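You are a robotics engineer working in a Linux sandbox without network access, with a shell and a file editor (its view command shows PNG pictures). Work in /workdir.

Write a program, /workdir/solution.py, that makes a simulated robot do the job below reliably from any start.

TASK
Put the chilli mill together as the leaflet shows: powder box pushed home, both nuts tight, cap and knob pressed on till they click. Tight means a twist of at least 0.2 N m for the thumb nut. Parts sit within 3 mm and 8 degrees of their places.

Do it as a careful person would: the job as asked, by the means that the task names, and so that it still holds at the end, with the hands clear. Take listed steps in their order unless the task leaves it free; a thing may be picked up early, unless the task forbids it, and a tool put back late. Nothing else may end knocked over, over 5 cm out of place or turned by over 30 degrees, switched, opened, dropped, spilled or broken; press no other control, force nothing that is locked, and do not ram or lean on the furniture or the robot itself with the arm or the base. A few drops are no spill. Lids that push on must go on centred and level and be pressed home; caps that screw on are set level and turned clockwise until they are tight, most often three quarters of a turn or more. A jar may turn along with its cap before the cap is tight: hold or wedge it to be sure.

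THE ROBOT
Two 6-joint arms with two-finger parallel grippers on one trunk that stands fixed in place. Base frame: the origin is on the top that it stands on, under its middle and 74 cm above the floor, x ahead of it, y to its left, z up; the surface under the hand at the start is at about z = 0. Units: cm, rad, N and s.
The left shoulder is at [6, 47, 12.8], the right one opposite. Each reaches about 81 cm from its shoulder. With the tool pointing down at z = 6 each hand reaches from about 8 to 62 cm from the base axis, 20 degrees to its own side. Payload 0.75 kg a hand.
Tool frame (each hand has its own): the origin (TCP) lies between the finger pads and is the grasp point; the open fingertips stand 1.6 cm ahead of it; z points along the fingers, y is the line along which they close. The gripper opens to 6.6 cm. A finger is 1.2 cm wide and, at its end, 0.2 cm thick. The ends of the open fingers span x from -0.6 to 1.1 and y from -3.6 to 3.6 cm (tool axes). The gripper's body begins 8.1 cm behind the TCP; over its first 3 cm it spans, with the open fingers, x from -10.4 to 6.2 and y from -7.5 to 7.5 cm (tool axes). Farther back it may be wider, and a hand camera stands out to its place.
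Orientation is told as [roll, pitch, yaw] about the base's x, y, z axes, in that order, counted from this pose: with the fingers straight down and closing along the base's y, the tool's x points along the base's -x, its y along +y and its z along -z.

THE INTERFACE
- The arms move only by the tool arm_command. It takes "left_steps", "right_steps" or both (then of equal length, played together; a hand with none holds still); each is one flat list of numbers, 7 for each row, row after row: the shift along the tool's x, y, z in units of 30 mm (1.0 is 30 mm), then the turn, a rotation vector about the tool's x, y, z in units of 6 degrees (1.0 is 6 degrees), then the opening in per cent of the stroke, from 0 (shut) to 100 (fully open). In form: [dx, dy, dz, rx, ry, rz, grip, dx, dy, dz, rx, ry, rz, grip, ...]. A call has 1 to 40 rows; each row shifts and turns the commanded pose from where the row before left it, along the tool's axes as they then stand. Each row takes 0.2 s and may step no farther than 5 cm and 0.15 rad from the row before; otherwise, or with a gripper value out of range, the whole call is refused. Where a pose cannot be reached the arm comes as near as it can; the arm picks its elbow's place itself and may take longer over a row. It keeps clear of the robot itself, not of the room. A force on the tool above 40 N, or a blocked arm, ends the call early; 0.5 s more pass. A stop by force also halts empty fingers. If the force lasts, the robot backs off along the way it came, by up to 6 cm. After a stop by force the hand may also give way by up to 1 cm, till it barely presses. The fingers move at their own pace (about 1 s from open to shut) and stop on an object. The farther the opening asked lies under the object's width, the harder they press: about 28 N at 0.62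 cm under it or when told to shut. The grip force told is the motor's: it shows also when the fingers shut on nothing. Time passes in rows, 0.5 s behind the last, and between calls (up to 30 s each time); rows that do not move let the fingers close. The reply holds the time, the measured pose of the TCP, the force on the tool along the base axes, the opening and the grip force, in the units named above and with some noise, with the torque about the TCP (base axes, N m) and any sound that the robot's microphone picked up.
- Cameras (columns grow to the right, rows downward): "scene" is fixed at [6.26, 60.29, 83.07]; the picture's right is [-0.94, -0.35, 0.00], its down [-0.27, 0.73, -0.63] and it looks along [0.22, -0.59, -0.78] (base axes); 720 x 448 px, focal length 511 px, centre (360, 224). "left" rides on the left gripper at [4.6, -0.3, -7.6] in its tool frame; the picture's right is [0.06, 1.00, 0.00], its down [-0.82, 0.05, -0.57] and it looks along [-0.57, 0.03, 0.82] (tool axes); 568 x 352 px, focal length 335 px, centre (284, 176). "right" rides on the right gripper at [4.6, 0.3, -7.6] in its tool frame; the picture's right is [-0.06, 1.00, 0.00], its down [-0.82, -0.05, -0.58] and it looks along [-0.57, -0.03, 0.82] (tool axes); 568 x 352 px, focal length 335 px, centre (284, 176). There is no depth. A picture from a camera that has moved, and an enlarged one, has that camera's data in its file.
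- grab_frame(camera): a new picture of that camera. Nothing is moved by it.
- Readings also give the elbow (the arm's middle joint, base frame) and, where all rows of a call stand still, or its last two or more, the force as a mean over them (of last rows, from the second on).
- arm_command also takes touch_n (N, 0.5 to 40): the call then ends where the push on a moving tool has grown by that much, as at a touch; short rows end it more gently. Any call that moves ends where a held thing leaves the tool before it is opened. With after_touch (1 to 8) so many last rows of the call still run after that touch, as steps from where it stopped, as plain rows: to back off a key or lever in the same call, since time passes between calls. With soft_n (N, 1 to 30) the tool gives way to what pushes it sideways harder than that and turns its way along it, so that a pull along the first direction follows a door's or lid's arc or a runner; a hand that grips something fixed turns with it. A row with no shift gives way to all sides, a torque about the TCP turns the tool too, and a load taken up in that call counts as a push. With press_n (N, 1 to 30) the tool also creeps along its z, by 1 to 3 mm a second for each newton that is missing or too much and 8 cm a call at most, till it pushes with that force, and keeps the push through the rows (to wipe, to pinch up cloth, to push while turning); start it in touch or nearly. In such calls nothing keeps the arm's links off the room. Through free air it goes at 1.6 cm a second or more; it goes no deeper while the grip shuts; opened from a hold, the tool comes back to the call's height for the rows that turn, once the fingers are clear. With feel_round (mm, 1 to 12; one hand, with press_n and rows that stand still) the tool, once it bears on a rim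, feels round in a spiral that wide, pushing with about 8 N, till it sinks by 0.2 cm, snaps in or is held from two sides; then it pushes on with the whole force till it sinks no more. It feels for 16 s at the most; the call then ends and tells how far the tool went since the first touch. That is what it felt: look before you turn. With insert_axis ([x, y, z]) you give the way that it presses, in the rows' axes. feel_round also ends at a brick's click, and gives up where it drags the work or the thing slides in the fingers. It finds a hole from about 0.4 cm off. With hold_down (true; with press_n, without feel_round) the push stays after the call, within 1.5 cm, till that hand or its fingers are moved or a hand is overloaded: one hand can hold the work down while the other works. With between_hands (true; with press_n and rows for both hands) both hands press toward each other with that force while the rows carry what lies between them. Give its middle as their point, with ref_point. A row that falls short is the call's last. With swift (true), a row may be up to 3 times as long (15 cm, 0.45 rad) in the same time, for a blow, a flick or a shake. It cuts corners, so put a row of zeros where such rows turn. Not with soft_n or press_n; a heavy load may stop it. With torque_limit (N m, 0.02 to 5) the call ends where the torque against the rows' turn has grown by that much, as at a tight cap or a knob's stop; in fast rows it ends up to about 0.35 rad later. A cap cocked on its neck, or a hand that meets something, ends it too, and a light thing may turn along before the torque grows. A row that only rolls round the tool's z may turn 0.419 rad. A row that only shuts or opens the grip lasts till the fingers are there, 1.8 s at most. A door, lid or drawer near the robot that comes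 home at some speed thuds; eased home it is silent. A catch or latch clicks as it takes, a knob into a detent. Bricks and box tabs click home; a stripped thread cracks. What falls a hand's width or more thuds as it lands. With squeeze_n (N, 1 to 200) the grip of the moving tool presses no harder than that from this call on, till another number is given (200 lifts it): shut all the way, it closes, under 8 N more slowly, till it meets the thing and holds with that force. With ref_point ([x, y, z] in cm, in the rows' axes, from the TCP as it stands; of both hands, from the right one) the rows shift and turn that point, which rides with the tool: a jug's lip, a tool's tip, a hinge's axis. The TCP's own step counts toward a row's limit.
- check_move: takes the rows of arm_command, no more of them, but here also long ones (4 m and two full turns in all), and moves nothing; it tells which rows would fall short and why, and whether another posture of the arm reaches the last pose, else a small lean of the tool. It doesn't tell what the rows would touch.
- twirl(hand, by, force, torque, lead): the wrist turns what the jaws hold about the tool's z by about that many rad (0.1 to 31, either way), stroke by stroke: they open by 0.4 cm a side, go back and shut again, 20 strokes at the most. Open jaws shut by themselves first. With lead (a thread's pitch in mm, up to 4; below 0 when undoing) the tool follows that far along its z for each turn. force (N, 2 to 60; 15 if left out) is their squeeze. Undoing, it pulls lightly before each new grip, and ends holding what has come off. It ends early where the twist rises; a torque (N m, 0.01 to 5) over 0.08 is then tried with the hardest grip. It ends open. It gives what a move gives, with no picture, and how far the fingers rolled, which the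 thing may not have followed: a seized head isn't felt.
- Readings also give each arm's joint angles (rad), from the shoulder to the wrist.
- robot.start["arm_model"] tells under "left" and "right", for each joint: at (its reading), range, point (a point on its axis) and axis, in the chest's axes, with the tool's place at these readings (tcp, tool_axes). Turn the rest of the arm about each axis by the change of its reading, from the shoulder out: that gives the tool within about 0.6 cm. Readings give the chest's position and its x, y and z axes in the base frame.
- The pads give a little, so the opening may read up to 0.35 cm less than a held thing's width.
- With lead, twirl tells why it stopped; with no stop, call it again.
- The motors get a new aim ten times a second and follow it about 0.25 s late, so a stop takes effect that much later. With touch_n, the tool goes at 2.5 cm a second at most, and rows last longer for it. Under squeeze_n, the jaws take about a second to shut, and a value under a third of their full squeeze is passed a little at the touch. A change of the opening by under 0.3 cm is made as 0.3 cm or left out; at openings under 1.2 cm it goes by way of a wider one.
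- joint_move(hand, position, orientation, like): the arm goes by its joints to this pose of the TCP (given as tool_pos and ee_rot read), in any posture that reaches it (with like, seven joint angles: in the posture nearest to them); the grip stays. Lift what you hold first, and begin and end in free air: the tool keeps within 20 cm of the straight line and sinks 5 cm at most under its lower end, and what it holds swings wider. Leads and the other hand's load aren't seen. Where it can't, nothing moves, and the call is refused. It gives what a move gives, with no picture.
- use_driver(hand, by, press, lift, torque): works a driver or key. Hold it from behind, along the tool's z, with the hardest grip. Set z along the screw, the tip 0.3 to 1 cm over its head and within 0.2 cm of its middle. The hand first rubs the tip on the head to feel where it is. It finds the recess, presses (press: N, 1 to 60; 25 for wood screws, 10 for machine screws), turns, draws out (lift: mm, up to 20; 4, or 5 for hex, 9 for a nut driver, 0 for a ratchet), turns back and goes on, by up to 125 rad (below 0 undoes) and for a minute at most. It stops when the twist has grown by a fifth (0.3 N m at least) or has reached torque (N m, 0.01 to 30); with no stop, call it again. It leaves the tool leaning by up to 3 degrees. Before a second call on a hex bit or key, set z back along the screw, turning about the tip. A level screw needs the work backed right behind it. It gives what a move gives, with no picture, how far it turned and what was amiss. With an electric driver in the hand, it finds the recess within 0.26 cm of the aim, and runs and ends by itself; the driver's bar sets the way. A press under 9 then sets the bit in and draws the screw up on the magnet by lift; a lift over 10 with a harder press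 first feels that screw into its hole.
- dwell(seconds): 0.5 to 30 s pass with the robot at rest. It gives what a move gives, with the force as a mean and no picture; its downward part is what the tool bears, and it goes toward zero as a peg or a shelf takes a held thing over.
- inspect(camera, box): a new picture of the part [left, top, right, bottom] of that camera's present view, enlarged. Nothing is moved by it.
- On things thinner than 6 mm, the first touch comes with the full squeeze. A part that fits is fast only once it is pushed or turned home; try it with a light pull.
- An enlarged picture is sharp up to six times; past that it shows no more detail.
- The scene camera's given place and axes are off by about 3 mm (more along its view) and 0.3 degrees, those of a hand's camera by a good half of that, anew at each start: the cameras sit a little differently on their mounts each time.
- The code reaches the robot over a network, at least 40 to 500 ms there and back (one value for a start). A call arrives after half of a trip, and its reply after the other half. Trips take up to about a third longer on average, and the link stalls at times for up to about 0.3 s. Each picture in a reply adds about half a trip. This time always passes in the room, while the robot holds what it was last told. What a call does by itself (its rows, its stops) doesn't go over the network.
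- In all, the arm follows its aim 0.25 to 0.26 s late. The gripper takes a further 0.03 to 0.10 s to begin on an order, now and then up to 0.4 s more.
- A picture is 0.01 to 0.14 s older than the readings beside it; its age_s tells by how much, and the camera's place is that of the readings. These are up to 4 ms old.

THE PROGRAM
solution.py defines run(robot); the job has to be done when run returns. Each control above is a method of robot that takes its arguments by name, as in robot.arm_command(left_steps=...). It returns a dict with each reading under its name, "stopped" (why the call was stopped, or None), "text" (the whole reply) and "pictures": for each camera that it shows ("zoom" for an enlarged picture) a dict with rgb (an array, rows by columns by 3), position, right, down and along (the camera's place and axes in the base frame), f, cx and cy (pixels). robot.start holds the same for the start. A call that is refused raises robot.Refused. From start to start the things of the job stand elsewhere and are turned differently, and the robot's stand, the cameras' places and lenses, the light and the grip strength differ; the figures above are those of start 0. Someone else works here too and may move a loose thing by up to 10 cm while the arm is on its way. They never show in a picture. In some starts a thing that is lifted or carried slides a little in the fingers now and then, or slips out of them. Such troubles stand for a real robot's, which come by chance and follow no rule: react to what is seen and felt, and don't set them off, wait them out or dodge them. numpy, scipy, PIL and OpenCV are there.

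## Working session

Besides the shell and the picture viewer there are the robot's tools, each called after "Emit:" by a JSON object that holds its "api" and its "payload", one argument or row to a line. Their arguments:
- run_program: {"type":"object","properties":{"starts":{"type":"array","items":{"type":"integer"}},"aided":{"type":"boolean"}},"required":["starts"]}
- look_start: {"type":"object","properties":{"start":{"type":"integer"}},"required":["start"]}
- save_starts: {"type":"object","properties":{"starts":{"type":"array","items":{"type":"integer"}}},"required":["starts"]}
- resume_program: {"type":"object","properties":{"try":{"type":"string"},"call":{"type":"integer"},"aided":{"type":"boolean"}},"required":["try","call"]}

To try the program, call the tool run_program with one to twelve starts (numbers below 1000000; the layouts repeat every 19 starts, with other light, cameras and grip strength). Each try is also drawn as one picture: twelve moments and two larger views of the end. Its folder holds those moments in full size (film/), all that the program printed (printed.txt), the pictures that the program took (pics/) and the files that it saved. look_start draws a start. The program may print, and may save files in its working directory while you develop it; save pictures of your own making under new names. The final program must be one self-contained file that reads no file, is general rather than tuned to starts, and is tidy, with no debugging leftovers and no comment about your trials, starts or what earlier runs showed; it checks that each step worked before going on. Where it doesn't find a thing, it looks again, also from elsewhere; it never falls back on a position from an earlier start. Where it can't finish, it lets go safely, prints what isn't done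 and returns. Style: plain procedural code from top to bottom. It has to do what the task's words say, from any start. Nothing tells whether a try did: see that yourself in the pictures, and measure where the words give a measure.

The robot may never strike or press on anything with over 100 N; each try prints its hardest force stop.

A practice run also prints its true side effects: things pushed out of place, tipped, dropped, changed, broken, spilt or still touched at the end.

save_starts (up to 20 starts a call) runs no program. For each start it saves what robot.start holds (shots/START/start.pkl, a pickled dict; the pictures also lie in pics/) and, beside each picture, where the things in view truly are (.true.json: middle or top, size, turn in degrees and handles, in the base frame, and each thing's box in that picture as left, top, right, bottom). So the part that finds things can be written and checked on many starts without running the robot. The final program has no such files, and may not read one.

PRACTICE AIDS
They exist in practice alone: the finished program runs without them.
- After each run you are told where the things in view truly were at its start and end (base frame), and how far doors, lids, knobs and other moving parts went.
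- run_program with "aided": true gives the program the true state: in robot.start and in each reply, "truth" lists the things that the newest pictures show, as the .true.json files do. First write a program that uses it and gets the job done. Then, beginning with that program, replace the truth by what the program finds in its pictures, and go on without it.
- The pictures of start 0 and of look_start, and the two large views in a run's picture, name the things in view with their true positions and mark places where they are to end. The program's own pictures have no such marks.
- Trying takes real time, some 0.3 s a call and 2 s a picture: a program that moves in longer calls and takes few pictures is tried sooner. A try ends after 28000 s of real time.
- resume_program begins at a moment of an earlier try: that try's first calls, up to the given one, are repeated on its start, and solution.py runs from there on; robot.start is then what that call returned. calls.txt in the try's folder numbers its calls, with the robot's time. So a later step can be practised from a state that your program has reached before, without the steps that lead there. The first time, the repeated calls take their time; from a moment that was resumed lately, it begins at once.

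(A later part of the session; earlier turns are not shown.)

```bash
cd /workdir && ls && wc -l src/*.py dev/*.py && cat build.sh && cat src/00_head.py src/10_geometry.py src/20_shapes.py
```

```text
__pycache__
build.sh
dev
pics
runs
shots
solution.py
src
start0
    5 src/00_head.py
   82 src/10_geometry.py
   89 src/20_shapes.py
  277 src/30_vision.py
  223 src/40_arms.py
  104 src/50_calib.py
   13 dev/an1.py
   25 dev/an2.py
   27 dev/an3.py
   19 dev/basic.py
  107 dev/edges0.py
   30 dev/hooks.py
   28 dev/kin.py
   47 dev/lib0.py
   17 dev/m2.py
   27 dev/m_mill.py
   34 dev/m_parts.py
   20 dev/meas.py
   12 dev/mont.py
   13 dev/src.py
   35 dev/t1.py
 1234 total
#!/bin/bash
# usage: build.sh [dev files...]   (no arguments: the clean program)
cd /workdir
cat src/*.py > solution.py
if [ $# -gt 0 ]; then cat dev/hooks.py >> solution.py; for f in "$@"; do cat dev/$f >> solution.py; done; fi
python3 -m py_compile solution.py && wc -l solution.py
import cv2
import numpy as np
from scipy.interpolate import CubicSpline
from scipy.spatial.transform import Rotation

# ---------------------------------------------------------------- geometry

UP = np.array([0.0, 0.0, 1.0])


def turn(vector):
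    return Rotation.from_rotvec(vector).as_matrix()


def turn_of(matrix):
    return Rotation.from_matrix(matrix).as_rotvec()


def frame(origin=(0, 0, 0), axes=None, yaw=0.0):
    pose = np.eye(4)
    pose[:3, :3] = turn(yaw * UP) if axes is None else axes
    pose[:3, 3] = origin
    return pose


def inverse(pose):
    return frame(-pose[:3, :3].T @ pose[:3, 3], pose[:3, :3].T)


def carry(pose, points):
    return np.asarray(points, float) @ pose[:3, :3].T + pose[:3, 3]


def shifted(pose, shift):
    return frame(shift) @ pose


def twisted(pose, twist):
    """The pose shifted by twist[:3] and turned about its own origin by twist[3:]."""
    return frame(pose[:3, 3] + twist[:3], turn(twist[3:]) @ pose[:3, :3])


def twist_between(first, second):
    return np.r_[second[:3, 3] - first[:3, 3], turn_of(second[:3, :3] @ first[:3, :3].T)]


def yaw_of(pose):
    return np.arctan2(pose[1, 0] - pose[0, 1], pose[0, 0] + pose[1, 1])


def tilt_of(pose):
    return np.arccos(np.clip(abs(pose[2, 2]), 0, 1))


def wrap(angle, period=2 * np.pi):
    return (angle + period / 2) % period - period / 2


def heading(angle):
    return np.array([np.cos(angle), np.sin(angle), 0.0])


def unit(vector):
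    return vector / (np.linalg.norm(vector, axis=-1, keepdims=True) + 1e-12)


def cross_matrix(v):
    return np.array([[0, -v[2], v[1]], [v[2], 0, -v[0]], [-v[1], v[0], 0]])


def square_up(axes):
    u, _, v = np.linalg.svd(axes)
    return u @ v


def lever(arm):
    """Maps a twist about one point to the same motion told about a point `arm` farther on."""
    matrix = np.eye(6)
    matrix[:3, 3:] = -cross_matrix(arm)
    return matrix


def spread(shift, angle):
    """Covariance of a twist from its standard deviations, one or three for each half."""
    return np.diag(np.r_[np.broadcast_to(shift, 3), np.broadcast_to(angle, 3)] ** 2.0)


# ---------------------------------------------------------------- the parts, in cm, each in its own frame

# Tints: the least step in lightness, redness and yellowness that a material makes against plain ground.
STEEL = (0, 0, 0)
RED = (0, 0.5, 0)
BRASS = (0, 0, 0.4)
WOOD = (0, 0.2, 0)
BLACK = (-0.4, 0, 0)
CREAM = (0.3, 0, 0)


def block(low, high, tint, weight=1.0, foot=True):
    corners = np.array([low, high], float)
    return {"corners": corners, "middle": corners.mean(0), "tint": tint, "weight": weight, "foot": foot}


def lathe(profile, rims, tint, at=(0, 0), weight=1.0, smooth=False):
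    """A turned solid: (radius, height) points up its outside and down its inside; `rims` are the sharp ones."""
    profile, at = np.array(profile, float), np.array([at[0], at[1], 0.0])
    solid = {"profile": profile, "rims": list(rims), "at": at, "middle": at + profile[:, 1].mean() * UP,
             "tint": tint, "weight": weight}
    if smooth:
        outside = profile[:profile[:, 1].argmax() + 1]
        length = np.r_[0, np.cumsum(np.linalg.norm(np.diff(outside, axis=0), axis=1))]
        solid["curve"] = CubicSpline(length, outside)(np.linspace(0, length[-1], 400))
    return solid


def circle(radius, height, at=(0, 0), weight=1.0):
    return lathe([(radius, height)], [0], STEEL, at, weight)


POST_X, POST_TOP, PLATE_TOP, FACE_Y, TRAY_FLOOR = 5.6, 13.85, 8.6, -5.5, 0.4
PIN_X = 7.0

SHAPES = {
    "mill": [block((-7.5, -6.5, 0.4), (7.5, 6.5, 1.6), RED, 0.15),
             block((-6.6, -5.5, 1.6), (6.6, 5.5, 7.8), WOOD, 0.4),
             block((-6.9, -5.8, 7.8), (6.9, 5.8, PLATE_TOP), RED),
             circle(2.15, PLATE_TOP + 0.01)]
            + [lathe([(0.65, PLATE_TOP), (0.65, POST_TOP), (0.28, POST_TOP), (0.28, 15.7), (0, 15.7)], [0, 1], STEEL, (x, 0))
               for x in (-POST_X, POST_X)],
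    "tray": [block((-14, -15.5, 0.0), (14, 15.5, 1.2), CREAM)],
    "box": [block((-3.6, -3.6, 0), (3.6, 6.0, 0.4), WOOD, 0.0),
            block((-3.6, -3.6, 0), (-3.2, 6.0, 3.5), WOOD),
            block((3.2, -3.6, 0), (3.6, 6.0, 3.5), WOOD),
            block((-3.6, 5.6, 0), (3.6, 6.0, 3.5), WOOD),
            block((-3.6, -3.6, 0), (3.6, -3.2, 3.5), WOOD, 0.3),
            block((-4.2, -4.2, 0), (4.2, -3.6, 4.0), (-0.3, 0.2, 0)),
            block((-0.7, -6.0, 1.3), (0.7, -4.2, 2.7), BRASS, 0.0)],
    "spindle": [lathe([(0.4, 0), (0.4, 1.6)], [], STEEL, weight=0.0),
                lathe([(0, 1.6), (1.42, 1.6), (1.3, 2.3), (0.62, 3.7), (0, 3.7)], [1], BLACK),
                lathe([(0.45, 3.7), (0.45, 10.4), (0, 10.4)], [0, 1], STEEL),
                block((-0.31, -0.31, 10.4), (0.31, 0.31, 12.0), STEEL),
                lathe([(0.29, 12.0), (0.29, 13.3), (0.2, 13.4), (0, 13.4)], [1], STEEL)],
    "stand": [block((-2.5, -2.5, 0), (2.5, 2.5, 2.0), WOOD)],
    "ring": [lathe([(2.1, 0), (2.1, 2.1), (1.57, 2.1), (1.6, 0)], [0, 1, 2, 3], BLACK)],
    "hopper": [lathe([(2.5, 0), (2.5, 1.2), (2.95, 1.8), (3.46, 2.4), (3.81, 3.2), (4.05, 4.0), (4.25, 4.8), (4.05, 4.8),
                      (3.6, 3.2), (3.2, 2.4), (2.2, 1.3), (2.2, 0)], [0, 6, 7], BRASS)],
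    "bar": [block((-6.7, -1.2, 0), (6.7, 1.2, 0.7), RED), circle(0.49, 0.71)]
           + [circle(0.35, 0.71, (x, 0)) for x in (-POST_X, POST_X)],
    "nut": [lathe([(0.7, 0), (0.7, 0.4), (1.3, 0.4), (1.3, 1.35), (1.25, 1.4), (0.32, 1.4), (0.32, 0)], [2, 3, 5], BRASS)],
    "spacer": [lathe([(0.95, 0), (0.95, 1.95), (0.5, 1.95)], [0, 1], STEEL),
               lathe([(0.5, 1.95), (0.5, 0), (0, 0)], [0], BLACK)],
    "crank": [block((-1.1, -1, 0), (1.1, 1, 1.55), BLACK),
              block((1.1, -1, 0.1), (8.0, 1, 0.68), BLACK),
              block((-0.34, -0.34, 1.55), (0.34, 0.34, 1.56), BLACK, 0.6),
              lathe([(0.35, 0.68), (0.35, 2.62), (0.27, 2.7), (0, 2.7)], [1], STEEL, (PIN_X, 0))],
    "cap": [lathe([(0.9, 0), (0.9, 0.7), (0.9, 1.3), (0.8, 1.7), (0.5, 1.9), (0, 2.0)], [0], STEEL, smooth=True)],
    "knob": [lathe([(0.93, 0), (0.85, 0.5), (0.91, 1), (1.07, 1.5), (1.25, 2), (1.34, 2.5), (1.23, 3), (0.85, 3.37), (0, 3.5)],
                   [0], WOOD, smooth=True)],
}

# Where each part belongs, in the mill's frame: its front is -y and the crank points to the back.
SEATS = {
    "box": frame((0, FACE_Y + 3.6, 1.6)),
    "spindle": frame((0, 0, 6.2)),
    "ring": frame((0, 0, 7.8)),
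    "hopper": frame((0, 0, PLATE_TOP)),
    "bar": frame((0, 0, POST_TOP)),
    "first nut": frame((-POST_X, 0, POST_TOP + 0.7)),
    "second nut": frame((POST_X, 0, POST_TOP + 0.7)),
    "spacer": frame((0, 0, POST_TOP + 0.7)),
    "crank": frame((0, 0, 16.6), yaw=np.pi / 2),
    "cap": frame((0, 0, 18.15)),
    "knob": frame((0, PIN_X, 17.3)),
}
```

```bash
cd /workdir && cat src/30_vision.py
```

```text
# ---------------------------------------------------------------- fitting shapes to pictures

def make_view(picture, camera):
    """A picture prepared for fitting; `camera` is its true pose as far as it is known."""
    rgb = cv2.GaussianBlur(picture["rgb"].astype(np.float32), (0, 0), 0.8)
    log = np.log(rgb + 14.0)
    red, green, blue = log[..., 0], log[..., 1], log[..., 2]
    tones = np.dstack([(red + green + blue) / 3, 1.3 * (red - green), green - blue])
    grain = np.median(np.abs(tones[2:] - tones[:-2]).reshape(-1, 3), axis=0)
    return {"rgb": picture["rgb"], "tones": tones, "camera": camera, "f": picture["f"],
            "centre": np.array([picture["cx"], picture["cy"]]),
            "scale": (0.012 + 2.0 * grain).astype(np.float32),
            "covered": np.zeros(rgb.shape[:2], np.uint8), "maps": {}}


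def project(view, points):
    seen = carry(inverse(view["camera"]), points)
    return view["centre"] + view["f"] * seen[..., :2] / np.maximum(seen[..., 2:], 0.5)


def rays(view, pixels):
    flat = (np.asarray(pixels, float) - view["centre"]) / view["f"]
    return unit(np.concatenate([flat, np.ones(flat.shape[:-1] + (1,))], -1) @ view["camera"][:3, :3].T)


def on_level(view, pixels, height):
    eye, ray = view["camera"][:3, 3], rays(view, pixels)
    return eye + ray * (height - eye[2]) / np.minimum(ray[..., 2:], -0.02)


def sample(image, pixels):
    at = (pixels - 0.5).astype(np.float32)
    return cv2.remap(image, at[..., 0], at[..., 1], cv2.INTER_LINEAR, borderMode=cv2.BORDER_REPLICATE)


def in_sight(view, pixels, margin=3):
    height, width = view["covered"].shape
    inside = np.all((pixels > margin) & (pixels < [width - margin, height - margin]), axis=-1)
    at = np.clip(pixels, 0, [width - 1, height - 1]).astype(int)
    return inside & (view["covered"][at[..., 1], at[..., 0]] == 0)


def first_hit(solids, eye, ways):
    """For each ray from `eye`: how far it gets, and the index of the solid that stops it."""
    far = np.full(len(ways), np.inf)
    which = np.full(len(ways), -1)
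    with np.errstate(all="ignore"):
        for index, solid in enumerate(solids):
            if "corners" in solid:
                a, b = (solid["corners"][0] - eye) / ways, (solid["corners"][1] - eye) / ways
                enter, leave = np.minimum(a, b).max(1), np.maximum(a, b).min(1)
                reach = np.where((leave > enter) & (enter > 0), enter, np.inf)
            elif len(solid["profile"]) > 1:
                start = eye - solid["at"]
                (r0, z0), (r1, z1) = solid["profile"][:-1].T[:, :, None], solid["profile"][1:].T[:, :, None]
                t = (z0 - start[2]) / ways[:, 2]
                radius = np.hypot(start[0] + t * ways[:, 0], start[1] + t * ways[:, 1])
                flat = (z0 == z1) & (t > 0) & (radius > np.minimum(r0, r1)) & (radius < np.maximum(r0, r1))
                reach = np.where(flat, t, np.inf).min(0)
                slope = (r1 - r0) / (z1 - z0)
                here, growth = r0 + slope * (start[2] - z0), slope * ways[:, 2]
                a = ways[:, 0] ** 2 + ways[:, 1] ** 2 - growth ** 2
                b = ways[:, :2] @ start[:2] - here * growth
                root = np.sqrt(b * b - a * (start[:2] @ start[:2] - here ** 2))
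                for t in ((-b - root) / a, (-b + root) / a):
                    z = start[2] + t * ways[:, 2]
                    wall = (t > 0) & (z > np.minimum(z0, z1)) & (z < np.maximum(z0, z1))
                    reach = np.minimum(reach, np.where(wall, t, np.inf).min(0))
            else:
                continue
            which = np.where(reach < far, index, which)
            far = np.minimum(far, reach)
    return far, which


def edges_of(solid, eye, step):
    """Points on a solid's sharp edges and on its outline as seen from `eye`, with their tangents."""
    points, tangents = [np.zeros((0, 3))], [np.zeros((0, 3))]

    def line(a, b):
        count = max(1, int(round(np.linalg.norm(b - a) / step)))
        points.append(a + (np.arange(count)[:, None] + 0.5) / count * (b - a))
        tangents.append(np.tile(unit(b - a), (count, 1)))

    if "corners" in solid:
        corners = solid["corners"]
        for axis in range(3):
            for u, v in ((0, 0), (0, 1), (1, 0), (1, 1)):
                pick = np.roll([0, u, v], axis)
                a = corners[pick, [0, 1, 2]]
                b = a.copy()
                b[axis] = corners[1, axis]
                if solid["foot"] or axis == 2 or pick[2] == 1:
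                    line(a, b)
    else:
        for radius, z in solid["profile"][solid["rims"]]:
            angles = np.linspace(0, 2 * np.pi, max(12, int(2 * np.pi * radius / step)), endpoint=False)
            out = np.stack([np.cos(angles), np.sin(angles), 0 * angles], 1)
            points.append(solid["at"] + radius * out + z * UP)
            tangents.append(np.cross(UP, out))
        start = eye - solid["at"]
        distance, bearing = np.hypot(start[0], start[1]) + 1e-9, np.arctan2(start[1], start[0])
        curve = solid.get("curve", solid["profile"])
        low, high = curve[:-1], curve[1:]
        rise = np.maximum(high[:, 1] - low[:, 1], 1e-9)
        cosine = (low[:, 0] + (high[:, 0] - low[:, 0]) / rise * (start[2] - low[:, 1])) / distance
        shown = (rise > 1e-6) & (np.abs(cosine) < 1)
        for side in (-1, 1):
            angles = bearing + side * np.arccos(cosine[shown])
            out = np.stack([np.cos(angles), np.sin(angles), 0 * angles], 1)
            ends = [solid["at"] + end[shown, :1] * out + end[shown, 1:] * UP for end in (low, high)]
            if "curve" in solid:
                way = np.cumsum(np.linalg.norm(np.diff(ends[0], axis=0, prepend=ends[0][:1]), axis=1))
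                spaced = np.unique(way // step, return_index=True)[1]
                points.append(ends[0][spaced])
                tangents.append(unit(np.cross(np.cross(np.cross(UP, out), ends[1] - ends[0]), ends[0] - eye))[spaced])
            else:
                for a, b in zip(*ends):
                    line(a, b)
    return np.vstack(points), np.vstack(tangents)


def visible_edges(view, shape, pose, others=(), gap=6.0):
    """The shape's edge points that the view should show, some `gap` pixels apart."""
    eye = view["camera"][:3, 3]
    near = carry(inverse(pose), eye)
    points, tangents, weights = [], [], []
    for solid in shape:
        if solid["weight"] > 0:
            p, t = edges_of(solid, near, gap * np.linalg.norm(near - solid["middle"]) / view["f"])
            points.append(p)
            tangents.append(t)
            weights.append(np.full(len(p), solid["weight"]))
    points, tangents, weights = carry(pose, np.vstack(points)), np.vstack(tangents) @ pose[:3, :3].T, np.concatenate(weights)
    pixels = project(view, points)
    along = project(view, points + 0.01 * tangents) - pixels
    distance = np.linalg.norm(points - eye, axis=1)
    weights = weights * np.clip(np.linalg.norm(along, axis=1) * distance / (0.01 * view["f"]), 0, 1)
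    keep = in_sight(view, pixels) & ((points - eye) @ view["camera"][:3, 2] > 2.0)
    points, pixels, distance, weights = points[keep], pixels[keep], distance[keep], weights[keep]
    normals = unit(along[keep])[:, ::-1] * [1, -1]
    sides = [rays(view, pixels + side * normals) for side in (-1.2, 1.2)]
    far, which = zip(*[first_hit(shape, near, way @ pose[:3, :3]) for way in sides])
    keep = np.maximum(*far) > distance - 0.15 - 5 * distance / view["f"]
    for other, place in others:
        for way in sides:
            keep &= first_hit(other, carry(inverse(place), eye), way @ place[:3, :3])[0] > distance - 0.3
    tints = np.array([solid["tint"] for solid in shape] + [STEEL], float)
    contrast = tints[which[1]] - tints[which[0]]
    weights = weights * np.where((which[0] == which[1]) & (np.abs(np.nan_to_num(far[0] - far[1])) < 0.5), 0.6, 1.0)
    return {"points": points[keep], "pixels": pixels[keep], "normals": normals[keep],
            "weights": weights[keep], "contrast": contrast[keep]}


def pixel_motion(view, points, origin):
    """How each point's pixel moves with a twist about `origin`."""
    axes = view["camera"][:3, :3]
    seen = (points - view["camera"][:3, 3]) @ axes
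    by_shift = (axes.T[None, :2] - (seen[:, :2] / seen[:, 2:])[:, :, None] * axes[:, 2]) * (view["f"] / seen[:, 2])[:, None, None]
    return np.concatenate([by_shift, np.cross((points - origin)[:, None], by_shift)], 2)


def edge_maps(view, blur):
    """Edge strength for eight directions, and each tone's slope, both widened by `blur` pixels."""
    if blur not in view["maps"]:
        shrink = max(1, blur // 2)
        tones = view["tones"] / view["scale"]
        tones = cv2.resize(tones, None, fx=1 / min(shrink, 2), fy=1 / min(shrink, 2), interpolation=cv2.INTER_AREA)
        gx, gy = cv2.Sobel(tones, -1, 1, 0, scale=0.25), cv2.Sobel(tones, -1, 0, 1, scale=0.25)
        xx, xy, yy = (gx * gx).sum(2), (gx * gy).sum(2), (gy * gy).sum(2)
        free = cv2.resize(view["covered"], xx.shape[::-1], interpolation=cv2.INTER_NEAREST) == 0
        size = (view["covered"].shape[1] // shrink, view["covered"].shape[0] // shrink)
        strength = []
        for angle in np.arange(8) * np.pi / 8:
            c, s = float(np.cos(angle)), float(np.sin(angle))
            power = np.maximum((c * c - 3 * s * s) * xx + 8 * c * s * xy + (s * s - 3 * c * c) * yy, 0)
            layer = cv2.resize(free * power / (power + 6), size, interpolation=cv2.INTER_AREA)
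            layer = cv2.GaussianBlur(layer, (0, 0), 0.6 * blur / shrink)
            strength.append((layer - cv2.GaussianBlur(layer, (0, 0), 2.5 * blur / shrink + 2)) * (0.8 + 0.4 * blur))
        soft = cv2.GaussianBlur(cv2.resize(view["tones"], size, interpolation=cv2.INTER_AREA), (0, 0), 0.7 * blur / shrink)
        slopes = [cv2.Sobel(soft, -1, dx, 1 - dx, scale=0.3 * blur / shrink) for dx in (1, 0)]
        view["maps"][blur] = (np.array(strength), slopes, shrink)
    return view["maps"][blur]


def match(view, edges, pixels, blur):
    """How well the edges fit the picture if they lie at `pixels` (one row per trial)."""
    strength, slopes, shrink = edge_maps(view, blur)
    column = np.clip((pixels[..., 0] / shrink).astype(int), 0, strength.shape[2] - 1)
    row = np.clip((pixels[..., 1] / shrink).astype(int), 0, strength.shape[1] - 1)
    normals = edges["normals"]
    direction = np.round(np.arctan2(normals[:, 1], normals[:, 0]) * 8 / np.pi).astype(int) % 8
    score = np.minimum(strength[direction, row, column], 1.0)
    for tone in range(3):
        told = np.flatnonzero(edges["contrast"][:, tone])
        at = row[:, told], column[:, told], tone
        step = slopes[0][at] * normals[told, 0] + slopes[1][at] * normals[told, 1]
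        score[:, told] += np.clip(step / edges["contrast"][told, tone], -0.5, 1.0)
    return np.where(in_sight(view, pixels), score, 0.15) @ edges["weights"] / (edges["weights"].sum() + 1e-9)


def search(view, shape, pose, doubt, others=()):
    """The best pose within the doubt, by drawing ever narrower clouds of trials."""
    random = np.random.default_rng(0)
    guess, cloud, precision = pose, doubt, np.linalg.inv(doubt)
    for stage in range(9):
        if stage % 3 == 0:
            edges = visible_edges(view, shape, pose, others, gap=9.0)
            if len(edges["points"]) < 8:
                break
            edges = {key: value[::len(edges["points"]) // 220 + 1] for key, value in edges.items()}
        motion = pixel_motion(view, edges["points"], pose[:3, 3])
        sway = np.sqrt(np.einsum("nij,jk,nik->", motion, cloud, motion) / len(motion))
        if sway < 1.2:
            break
        twists = random.normal(size=(2500 if stage == 0 else 700, 6)) @ np.linalg.cholesky(cloud).T * 1.2
        arms = edges["points"] - pose[:3, 3]
        moved = pose[:3, 3] + twists[:, None, :3] + arms @ turn(twists[:, 3:]).transpose(0, 2, 1)
        away = twists + twist_between(guess, pose)
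        score = match(view, edges, project(view, moved), 8 if sway > 22 else 4 if sway > 7 else 2)
        score = score - 0.006 * np.einsum("ni,ij,nj->n", away, precision, away)
        best = twists[np.argsort(-score)[:20]]
        share = np.linspace(2, 0.2, 20)[:, None] / 22
        mean = (share * best).sum(0)
        cloud = 0.9 * (best - mean).T @ (share * (best - mean)) + 0.08 * cloud
        moved = twisted(pose, mean)
        edges["points"] = carry(moved @ inverse(pose), edges["points"])
        pose = moved
    return pose


def snap(view, edges, reach):
    """For each edge point: how far along its normal the picture's edge lies, and how clear it is."""
    offsets = np.arange(-reach - 1.5, reach + 1.6, 0.5)
    normals = edges["normals"]
    lines = edges["pixels"][:, None] + offsets[:, None] * normals[:, None]
    across = normals[:, None, ::-1] * [1, -1]
    profile = sum(sample(view["tones"], lines + side * across) for side in (-2.0, 0.0, 2.0)) / 3
    step = (profile[:, 4:] - profile[:, :-4]) / view["scale"]
    size = np.linalg.norm(step, axis=2)
    offsets = offsets[2:-2]
    agrees = np.einsum("nkt,nt->nk", step, unit(edges["contrast"])) / (size + 1e-6)
    clear = size ** 2 / (size ** 2 + 5.0) * np.where(agrees < -0.3, 0.3, 1.0)
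    peak = (size[:, 1:-1] >= size[:, 2:]) & (size[:, 1:-1] > size[:, :-2])
    merit = peak * (clear * (1 + 0.1 * np.log1p(size)) * np.exp(-0.8 * (offsets / reach) ** 2))[:, 1:-1]
    each, best = np.arange(len(size)), merit.argmax(1) + 1
    a, b, c = size[each, best - 1], size[each, best], size[each, best + 1]
    return offsets[best] + 0.25 * (a - c) / np.minimum(a - 2 * b + c, -1e-6), clear[each, best] * (merit.max(1) > 0)


def fit(views, shape, guess, doubt, others=(), wide=True):
    """Fit a shape's pose to the edges in the views; tells the pose, its doubt and the share of edges found."""
    pose = search(views[0], shape, guess, doubt, others) if wide else guess
    precision = np.linalg.inv(doubt)
    for reach in (5, 4, 3, 2, 2):
        rows, misses, clear, weights = [], [], [], []
        for view in views:
            edges = visible_edges(view, shape, pose, others)
            if len(edges["points"]):
                miss, seen = snap(view, edges, reach)
                rows.append(np.einsum("ni,nij->nj", edges["normals"], pixel_motion(view, edges["points"], pose[:3, 3])))
                misses.append(miss)
                clear.append(seen)
                weights.append(edges["weights"])
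        if sum(len(miss) for miss in misses) < 8:
            return {"pose": guess, "doubt": doubt, "share": 0.0, "count": 0}
        rows, misses, clear, weights = np.vstack(rows), np.concatenate(misses), np.concatenate(clear), np.concatenate(weights)
        twist = np.zeros(6)
        for _ in range(4):
            trust = weights * clear / (1 + ((misses - rows @ twist) / (0.3 * reach)) ** 2) ** 2
            normal = rows.T @ (trust[:, None] * rows) + precision
            twist = np.linalg.solve(normal, rows.T @ (trust * misses) - precision @ twist_between(guess, pose))
        pose = twisted(pose, twist)
    found = weights * clear * (np.abs(misses - rows @ twist) < 1.0)
    return {"pose": pose, "doubt": np.linalg.inv(normal), "share": found.sum() / weights.sum(), "count": found.sum()}
```

```bash
cd /workdir && cat src/40_arms.py src/50_calib.py
```

```text
# ---------------------------------------------------------------- the arms

HANDS = ("left", "right")
JOINTS = [0, 1, 3, 4, 5, 6]
STROKE = 6.6                                # widest opening of the fingers
WRIST, REACH = 20.0, 58.8                   # from the wrist to the TCP; from the shoulder to the wrist, kept off straight
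FINGERS_DOWN = np.diag([-1.0, 1.0, -1.0])
FRICTION = np.array([2.0, 15.0, 5.5, 4.0, 5.0, 3.5]) / 1000     # how far each joint trails its aim, in rad

state = {}


class Trouble(Exception):
    """A step did not work."""


def other(hand):
    return "left" if hand == "right" else "right"


def set_up(robot):
    state.clear()
    state.update(robot=robot, reading=robot.start, fitted={}, things={}, arms={})
    chest = np.array(robot.start["chest position"])
    for hand in HANDS:
        model = robot.start["arm_model"][hand]
        points = np.array(model["point"])[JOINTS] + chest
        state["arms"][hand] = {
            "zero": np.array(model["at"])[JOINTS], "range": np.array(model["range"])[JOINTS], "points": points,
            "axes": unit(np.array(model["axis"])[JOINTS]), "shoulder": points[1],
            "tool": frame(np.array(model["tcp"]) + chest, square_up(np.array(model["tool_axes"]).T)),
            "lag": np.zeros(6), "friction": FRICTION.copy(), "opening": STROKE, "fix": np.eye(4)}
    take_reading(robot.start)
    start_calibration()


def take_reading(reply):
    state["reading"] = reply
    for hand, arm in state["arms"].items():
        axes = Rotation.from_euler("xyz", reply[hand + "_ee_rot"]).as_matrix() @ FINGERS_DOWN
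        arm["joints"] = solve(hand, frame(reply[hand + "_tool_pos"], axes), np.array(reply[hand + "_joint angles"])[JOINTS])
        arm["width"] = reply[hand + "_width"]
    return reply


def forward(hand, joints):
    """The tool's pose at these joint angles, and the twist that each joint gives it."""
    arm = state["arms"][hand]
    pose, axes, points = np.eye(4), [], []
    for axis, point, spin in zip(arm["axes"], arm["points"], turn(arm["axes"] * (joints - arm["zero"])[:, None])):
        axes.append(pose[:3, :3] @ axis)
        points.append(carry(pose, point))
        pose = pose @ frame(point - spin @ point, spin)
    pose = pose @ arm["tool"]
    return pose, np.vstack([np.cross(axes, pose[:3, 3] - np.array(points)).T, np.transpose(axes)])


def solve(hand, goal, joints):
    """The joint angles near the given ones that bring the tool to the goal."""
    joints = np.array(joints, float)
    for _ in range(40):
        pose, motion = forward(hand, joints)
        miss = twist_between(pose, goal)
        if np.abs(miss).max() < 1e-4:
            break
        step = np.linalg.solve(motion.T @ motion + 1e-5 * np.eye(6), motion.T @ miss)
        joints += step * min(1.0, 0.35 / np.abs(step).max())
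    return joints


def bearing_from(hand, point):
    away = np.asarray(point)[:2] - state["arms"][hand]["shoulder"][:2]
    return np.arctan2(away[1], away[0])


def stretch(hand, pose):
    return np.linalg.norm(carry(pose, (0, 0, -WRIST)) - state["arms"][hand]["shoulder"])


def posture(hand, goal):
    """The elbow-up joint angles for a pose, or None where it is out of comfortable reach."""
    arm = state["arms"][hand]
    if not 17 < stretch(hand, goal) < REACH:
        return None
    seed = np.array([arm["axes"][0, 2] * bearing_from(hand, carry(goal, (0, 0, -WRIST))), 0.0, 1.6, 0.0, 1.4, 0.0])
    pose, motion = forward(hand, seed)
    seed[5] = turn_of(goal[:3, :3] @ pose[:3, :3].T) @ motion[3:, 5]
    joints = solve(hand, goal, seed)
    joints[5] = wrap(joints[5])
    inside = np.all((joints > arm["range"][:, 0] + 0.12) & (joints < arm["range"][:, 1] - 0.12))
    reached = np.abs(twist_between(forward(hand, joints)[0], goal)).max() < 0.01
    return joints if inside and reached and abs(joints[3]) < 1.5 and joints[4] > 0.25 else None


def hand_pose(point, yaw, lean=0.0):
    """A tool pose whose camera looks toward `yaw`, with the fingers leaning that way from straight down."""
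    return frame(point, turn(yaw * UP) @ turn([0, -lean, 0]) @ FINGERS_DOWN)


def tool(hand):
    """Where the tool truly is, as far as it is known."""
    return state["arms"][hand]["fix"] @ forward(hand, state["arms"][hand]["joints"] + joint_offsets(hand))[0]


def joints_for(hand, goal, near):
    """The joint readings at which the tool is truly at the goal."""
    offsets = joint_offsets(hand)
    return solve(hand, inverse(state["arms"][hand]["fix"]) @ goal, near + offsets) - offsets


def play(hand, path, opening=None, rest=0, dead=0.0008, **options):
    """Take the arm through a list of joint readings, aiming past each by what friction holds back."""
    arm = state["arms"][hand]
    arm["opening"] = arm["opening"] if opening is None else opening
    grip = float(np.clip(100 * arm["opening"] / STROKE, 0, 100))
    began, lag_before = arm["joints"], arm["lag"]
    here, lag, last, rows = forward(hand, began + lag_before)[0], lag_before, began, []
    for joints in path:
        moving = np.abs(joints - last) > dead
        lag = np.where(moving, np.sign(joints - last) * arm["friction"], lag)
        last = np.where(moving, joints, last)
        there = forward(hand, last + lag)[0]
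        shift, spin = np.split(twist_between(np.eye(4), inverse(here) @ there), 2)
        count = int(max(np.linalg.norm(shift) / 4.9, np.linalg.norm(spin) / 0.148)) + 1
        for index in range(count):
            part = turn(-spin * index / count) @ shift / count
            rows.append([*(part / 3), *(np.degrees(spin) / count / 6), grip])
        here = there
    rows += [[0, 0, 0, 0, 0, 0, grip]] * rest
    for first in range(0, len(rows), 40):
        steps = [float(value) for row in rows[first:first + 40] for value in row]
        reply = take_reading(state["robot"].arm_command(**{hand + "_steps": steps}, **options))
        if reply["stopped"]:
            break
    if reply["stopped"] or "press_n" in options:
        feel_lag(hand)
    else:
        followed = np.abs(arm["joints"] - began) > 0.003
        arm["lag"] = np.where(followed & (np.abs(last - arm["joints"]) < arm["friction"] + 0.004) & (np.abs(last - began) > 0.05),
                              lag, last + lag - arm["joints"])
    return reply


def feel_lag(hand):
    """After a call that moved the aim by itself: read from the motors' effort how far the aim leads."""
    state["arms"][hand]["lag"] = np.zeros(6)


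def ease(length, step):
    """Shares of a way that starts and ends gently, with no step much over `step`."""
    count = int(length / step) + 1
    if count < 3:
        return np.arange(1, count + 1) / count
    speeds = np.r_[0.4, 0.8, np.ones(count - 2), 0.7, 0.3]
    return np.cumsum(speeds) / speeds.sum()


def follow(hand, poses, **options):
    path = [state["arms"][hand]["joints"]]
    for pose in poses:
        path.append(joints_for(hand, pose, path[-1]))
    return play(hand, path[1:], **options)


def line(start, goal, step=2.5):
    twist = twist_between(start, goal)
    length = max(np.linalg.norm(twist[:3]), 28 * np.linalg.norm(twist[3:]))
    return [twisted(start, share * twist) for share in ease(length, step)]


def slide(hand, goal, step=2.5, **options):
    """Move the tool straight to the goal."""
    return follow(hand, line(tool(hand), goal, step), **options)


def settle(hand, goal, within=0.06, point=(0, 0, 0), tries=5, height=0.15):
    """Creep until a point of the tool is where the goal has it."""
    for _ in range(tries + 1):
        now = tool(hand)
        miss = carry(goal, point) - carry(now, point)
        there = np.hypot(*miss[:2]) < within and abs(miss[2]) < height and np.linalg.norm(twist_between(now, goal)[3:]) < 0.015
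        if there or _ == tries:
            return there
        slide(hand, goal)


def travel(hand, goal, level, opening=None, step=3.6):
    """Rise to `level`, swing round the shoulder to above the goal, and come down on it."""
    arm = state["arms"][hand]
    start, end = tool(hand), posture(hand, goal)
    if end is None:
        raise Trouble("the %s arm cannot reach where it has to go" % hand)
    begin = arm["joints"] + joint_offsets(hand)
    bearings = [bearing_from(hand, pose[:3, 3]) for pose in (start, goal)]
    radii = [np.linalg.norm((pose[:3, 3] - arm["shoulder"])[:2]) for pose in (start, goal)]
    heights = [max(level, pose[2, 3]) for pose in (start, goal)]
    way = np.hypot((bearings[1] - bearings[0]) * np.mean(radii), radii[1] - radii[0])
    spin = np.abs(end - begin)[3:].max() + abs(end[0] - begin[0])
    poses = []
    for share in np.linspace(0, 1, int(max(way / 2, spin / 0.08)) + 2):
        point = arm["shoulder"] + np.interp(share, [0, 1], radii) * heading(np.interp(share, [0, 1], bearings))
        point[2] = np.interp(share, [0, 1], heights)
        pose = frame(point, forward(hand, begin + share * (end - begin))[0][:3, :3])
        while stretch(hand, pose) > REACH + 0.7:
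            pose = shifted(pose, -0.3 * heading(bearing_from(hand, point)))
        poses.append(pose)
    poses = [start] + poses + [goal]
    twists = [twist_between(a, b) for a, b in zip(poses, poses[1:])]
    marks = np.r_[0, np.cumsum([max(np.linalg.norm(t[:3]), 28 * np.linalg.norm(t[3:])) + 1e-6 for t in twists])]
    path = []
    for mark in ease(marks[-1], step) * marks[-1]:
        index = min(np.searchsorted(marks, mark), len(twists)) - 1
        path.append(twisted(poses[index], twists[index] * (mark - marks[index]) / (marks[index + 1] - marks[index])))
    reply = follow(hand, path, opening=opening)
    if reply["stopped"]:
        raise Trouble("the %s arm was stopped on its way: %s" % (hand, reply["stopped"]))


def set_fingers(hand, opening, **options):
    play(hand, [], opening=opening, rest=1, **options)
    return state["arms"][hand]["width"]


# ---------------------------------------------------------------- calibration

# The readings are off by an offset in each joint and in each hand camera's mount. A Kalman filter learns these,
# together with the places (x, y, yaw) of the mill and the trays, from every picture in which those are fitted.
SLOTS = {"left": 0, "right": 12, "mill": 24, "left tray": 27, "right tray": 30}
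ON_TABLE = np.eye(6)[:, [0, 1, 5]]


def start_calibration():
    arm = [0.02, 0.015, 0.015, 0.035, 0.035, 0.055] + [0.18] * 3 + [0.004] * 3
    state["mean"] = np.zeros(33)
    state["doubt"] = np.diag(np.array(arm * 2 + [10.0, 10.0, 1.0] * 3) ** 2)


def joint_offsets(hand):
    return state["mean"][SLOTS[hand]:][:6]


def place_of(landmark):
    x, y, yaw = state["mean"][SLOTS[landmark]:][:3]
    return frame((x, y, 0), yaw=yaw)


def set_place(landmark, pose, shift=3.0, angle=0.2):
    span = slice(SLOTS[landmark], SLOTS[landmark] + 3)
    state["mean"][span] = pose[0, 3], pose[1, 3], yaw_of(pose)
    state["doubt"][span, :] = state["doubt"][:, span] = 0
    state["doubt"][span, span] = np.diag([shift, shift, angle]) ** 2


def camera_in_tool(view):
    error = state["mean"][SLOTS[view["hand"]] + 6:][:6]
    return twisted(view["mount"], error)


def aim_view(view, fixed=True):
    """Set the view's camera by the present calibration; tells how it moves with the calibration's numbers."""
    hand = view["hand"]
    pose, motion = forward(hand, view["joints"] + joint_offsets(hand))
    view["tool"] = state["arms"][hand]["fix"] @ pose if fixed else pose
    view["camera"] = view["tool"] @ camera_in_tool(view)
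    rows = np.zeros((6, len(state["mean"])))
    rows[:, SLOTS[hand]:][:, :6] = lever(view["camera"][:3, 3] - pose[:3, 3]) @ motion
    rows[:, SLOTS[hand] + 6:][:, :6] = np.kron(np.eye(2), pose[:3, :3])
    return rows


def seeming_motion(view, pose, landmark=None):
    """How a thing's seeming pose in the view depends on the calibration, and the doubt that is left beyond that."""
    reach = lever(pose[:3, 3] - view["camera"][:3, 3])
    rows = -reach @ aim_view(view, fixed=False)
    if landmark:
        rows[:, SLOTS[landmark]:][:, :3] = ON_TABLE
    return rows, reach @ spread(0.08, 0.004) @ reach.T


def learn(view, landmark, found):
    """Fold one fitted pose of a landmark into the calibration."""
    in_camera = inverse(view["camera"]) @ found["pose"]
    before = state["mean"].copy()
    for _ in range(3):
        rows, noise = seeming_motion(view, place_of(landmark), landmark)
        miss = twist_between(place_of(landmark), view["camera"] @ in_camera) + rows @ (state["mean"] - before)
        gain = state["doubt"] @ rows.T @ np.linalg.inv(rows @ state["doubt"] @ rows.T + noise + 2 * found["doubt"])
        state["mean"] = before + gain @ miss
    state["doubt"] = state["doubt"] - gain @ rows @ state["doubt"]
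    state["doubt"] = (state["doubt"] + state["doubt"].T) / 2
    aim_view(view, fixed=False)
    return view["camera"] @ in_camera


def look(hand, at=None, zoom=1.0):
    """A new view from a hand's camera, enlarged round the point `at` if asked, with the fingers blanked out."""
    arm = state["arms"][hand]
    if zoom > 1:
        whole = arm["whole view"]
        whole["camera"] = tool(hand) @ camera_in_tool(whole)
        half = whole["centre"] / zoom
        middle = np.clip(project(whole, at), half, 2 * whole["centre"] - half)
        box = [float(value) for value in np.r_[middle - half, middle + half]]
        picture = state["robot"].inspect(camera=hand, box=box)["pictures"]["zoom"]
    else:
        picture = state["robot"].grab_frame(camera=hand)["pictures"][hand]
    return hand_view(hand, picture)


def hand_view(hand, picture):
    arm = state["arms"][hand]
    told = frame(picture["position"], square_up(np.stack([picture[key] for key in ("right", "down", "along")], 1)))
    view = make_view(picture, told)
    if "whole view" not in arm:
        mount = inverse(forward(hand, arm["joints"])[0]) @ told
        arm["whole view"] = {"hand": hand, "mount": mount, "f": view["f"], "centre": view["centre"]}
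    mount = arm["whole view"]["mount"]
    arm["joints"] = solve(hand, told @ inverse(mount), arm["joints"])
    view.update(hand=hand, mount=mount, joints=arm["joints"])
    aim_view(view)
    for side in (-1, 1):
        edge = side * (arm["width"] / 2 - 0.15)
        outline = [(1.15, edge, 1.55), (-0.25, edge, 1.5), (-1.6, edge, -4.8), (-1.6, edge + 12 * side, -4.8), (-0.5, edge + 12 * side, 0.4)]
        cv2.fillPoly(view["covered"], [project(view, carry(view["tool"], outline)).round().astype(np.int32)], 1)
    return view
```

```bash
cd /workdir && cat dev/hooks.py dev/t1.py dev/src.py dev/mont.py
```

```text
# ================= development hooks =================
import pickle, time, traceback, os
np.set_printoptions(precision=2,suppress=True,linewidth=200)
LOG=open('log.txt','a'); _t0=time.time(); _n=[0]
def note(*a):
    print('%4d %6.1f'%(_n[0],state['reading']['clock'] if state else 0),*a,file=LOG,flush=True)
def show(T): return '(%.2f %.2f %.2f y%.1f t%.1f)'%(*T[:3,3],np.degrees(yaw_of(T)),np.degrees(tilt_of(T)))
def overlay(view,items,gap=3):
    im=np.ascontiguousarray(view['rgb'][...,::-1]).copy()
    cs,_=cv2.findContours(view['covered'],cv2.RETR_LIST,cv2.CHAIN_APPROX_SIMPLE);cv2.drawContours(im,cs,-1,(255,100,0),1)
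    for i,(sh,T) in enumerate(items):
        e=visible_edges(view,sh,T,[it for j,it in enumerate(items) if j!=i],gap=gap)
        for a in e['pixels']: im[int(a[1]),int(a[0])]=[(0,255,0),(255,255,0),(255,0,255),(0,255,255)][min(i,3)]
    return im
TRUTH={}
class Spy:
    def __init__(s,r): s.r=r; s.start=r.start; s.Refused=r.Refused; s.keep(r.start)
    def keep(s,o):
        for t in o.get('truth',[]): TRUTH[t['name']]=t
    def __getattr__(s,k):
        def f(**a):
            _n[0]+=1
            o=getattr(s.r,k)(**a); s.keep(o)
            ex=[l for l in o['text'].split('\n') if not l.startswith(('clock','left_','right_','chest','taken','left joints','right joints')) and 'times; it has' not in l]
            if o['stopped'] or ex: note('   !',k,{x:y for x,y in a.items() if 'steps' not in x},o['stopped'],ex)
            return o
        return f
def truth(n):
    t=TRUTH.get(n); return t and (t['centre'],t['yaw'],t['tilt'],t['foot_top_z'])
def sight(hand,tag=''):
    v=look(hand);G=place_of('mill');rows,noise=seeming_motion(v,G,'mill')
    f=fit([v],SHAPES['mill'],G,rows@state['doubt']@rows.T+2*noise)
    cv2.imwrite('o%03d.jpg'%_n[0],overlay(v,[(SHAPES['mill'],f['pose'])]))
    d=twist_between(G,f['pose'])
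    if f['share']>.5: p=learn(v,'mill',f)
    note(tag,hand,'%.2f'%f['share'],int(f['count']),d[:3],np.degrees(d[3:]),show(place_of('mill')),truth('chilli mill'),(joint_offsets(hand)*1000).round())
def run(robot):
    robot=Spy(robot);set_up(robot)
    for h in HANDS: hand_view(h,robot.start['pictures'][h])
    t=TRUTH['chilli mill'];set_place('mill',frame(t['centre'],yaw=np.radians(t['yaw'])),1,.05)
    m=place_of('mill')[:3,3];h='left'
    travel('right',hand_pose((20,-35,26),0),26)
    for yaw,lean,back,z in [(0,0,6,22),(-1.2,.4,12,22),(-1.9,0,6,21)]:
        travel(h,hand_pose(m+z*UP-back*heading(yaw),yaw,lean),21);sight(h)
    rng=np.random.default_rng(1)
    g0=hand_pose(m+(-1,5,20),-1.2)
    for i in range(8):
        g=shifted(g0,rng.normal(size=3)*(.2 if i%2 else .8))
        for k in range(4):
            slide(h,g);d=twist_between(g,tool(h));a=state['arms'][h]
            note(i,k,d[:3],(d[3:]*1000).round(),((a['joints']-joints_for(h,g,a['joints']))*1000).round(),(a['lag']*1000).round(),state['reading']['left_force'],state['reading']['left_moment'])
    M=place_of('mill');posts=[carry(M,(s*POST_X,0,0)) for s in (-1,1)];p=min(posts,key=lambda p:np.linalg.norm(p-state['arms'][h]['shoulder']))
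    yaw=yaw_of(M)+np.pi/2;yaw=wrap(yaw+1.2,np.pi)-1.2
    g=hand_pose(p+11*UP,yaw)@frame((-.4,0,0))
    travel(h,shifted(g,8*UP),20,opening=5);sight(h);slide(h,g);settle(h,g)
    note('w',set_fingers(h,0));sight(h,'gripped')
    for dz in (.5,1,2,3):
        r=slide(h,shifted(g,dz*UP),rest=3);note(dz,show(tool(h)),r['left_mean force'],r['left_moment'],r['left_width']);robot.grab_frame(camera='scene');note(truth('chilli mill'))
    slide(h,g);robot.grab_frame(camera='scene');note(truth('chilli mill'))
    for a in (.4,.8):
        poses=[frame(m+(-6*b,0,0))@frame(yaw=b)@frame(-m)@g for b in np.linspace(a-.4,a,7)[1:]]
        r=follow(h,poses,rest=2);note(np.degrees(a),show(tool(h)),r['left_mean force'],r['left_moment']);robot.grab_frame(camera='scene');note(truth('chilli mill'))
    poses=line(tool(h),shifted(tool(h),(-5,0,0)),1);r=follow(h,poses);robot.grab_frame(camera='scene');note(truth('chilli mill'),r['left_force'])
    set_fingers(h,5);slide(h,shifted(tool(h),9*UP))
import glob,pickle,sys
for _f in sorted(glob.glob('/workdir/src/*.py')): exec(compile(open(_f).read(),_f,'exec'))
np.set_printoptions(precision=2,suppress=True,linewidth=200)
np.seterr(all='ignore')
from mont import mont
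def campose(p): return frame(p['position'],square_up(np.stack([p['right'],p['down'],p['along']],1)))
def overlay(view,items,k=1,gap=3):
    im=cv2.resize(np.ascontiguousarray(view['rgb'][...,::-1]),None,fx=k,fy=k,interpolation=cv2.INTER_CUBIC)
    cs,_=cv2.findContours(view['covered'],cv2.RETR_LIST,cv2.CHAIN_APPROX_SIMPLE);cv2.drawContours(im,[c*k for c in cs],-1,(255,100,0),1)
    for i,(sh,T) in enumerate(items):
        e=visible_edges(view,sh,T,[it for j,it in enumerate(items) if j!=i],gap=gap)
        for a in e['pixels']: im[int(a[1]*k),int(a[0]*k)]=[(0,255,0),(255,255,0),(255,0,255),(0,255,255)][i%4]
    return im
import sys,cv2,numpy as np
def mont(files,out,cols=2,size=None,rot=False):
    g=[cv2.imread(f) if isinstance(f,str) else f for f in files]
    if rot: g=[i[::-1,::-1] for i in g]
    size=size or (g[0].shape[1],g[0].shape[0])
    g=[cv2.resize(np.ascontiguousarray(i),size,interpolation=cv2.INTER_AREA) for i in g]
    while len(g)%cols: g.append(np.zeros_like(g[0]))
    cv2.imwrite(out,np.vstack([np.hstack(g[i:i+cols]) for i in range(0,len(g),cols)]))
if __name__=='__main__':
    a=sys.argv[1:];rot='-r' in a
    a=[x for x in a if x!='-r']
    mont(a[1:],'/workdir/pics/a.png',int(a[0]),rot=rot)
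```

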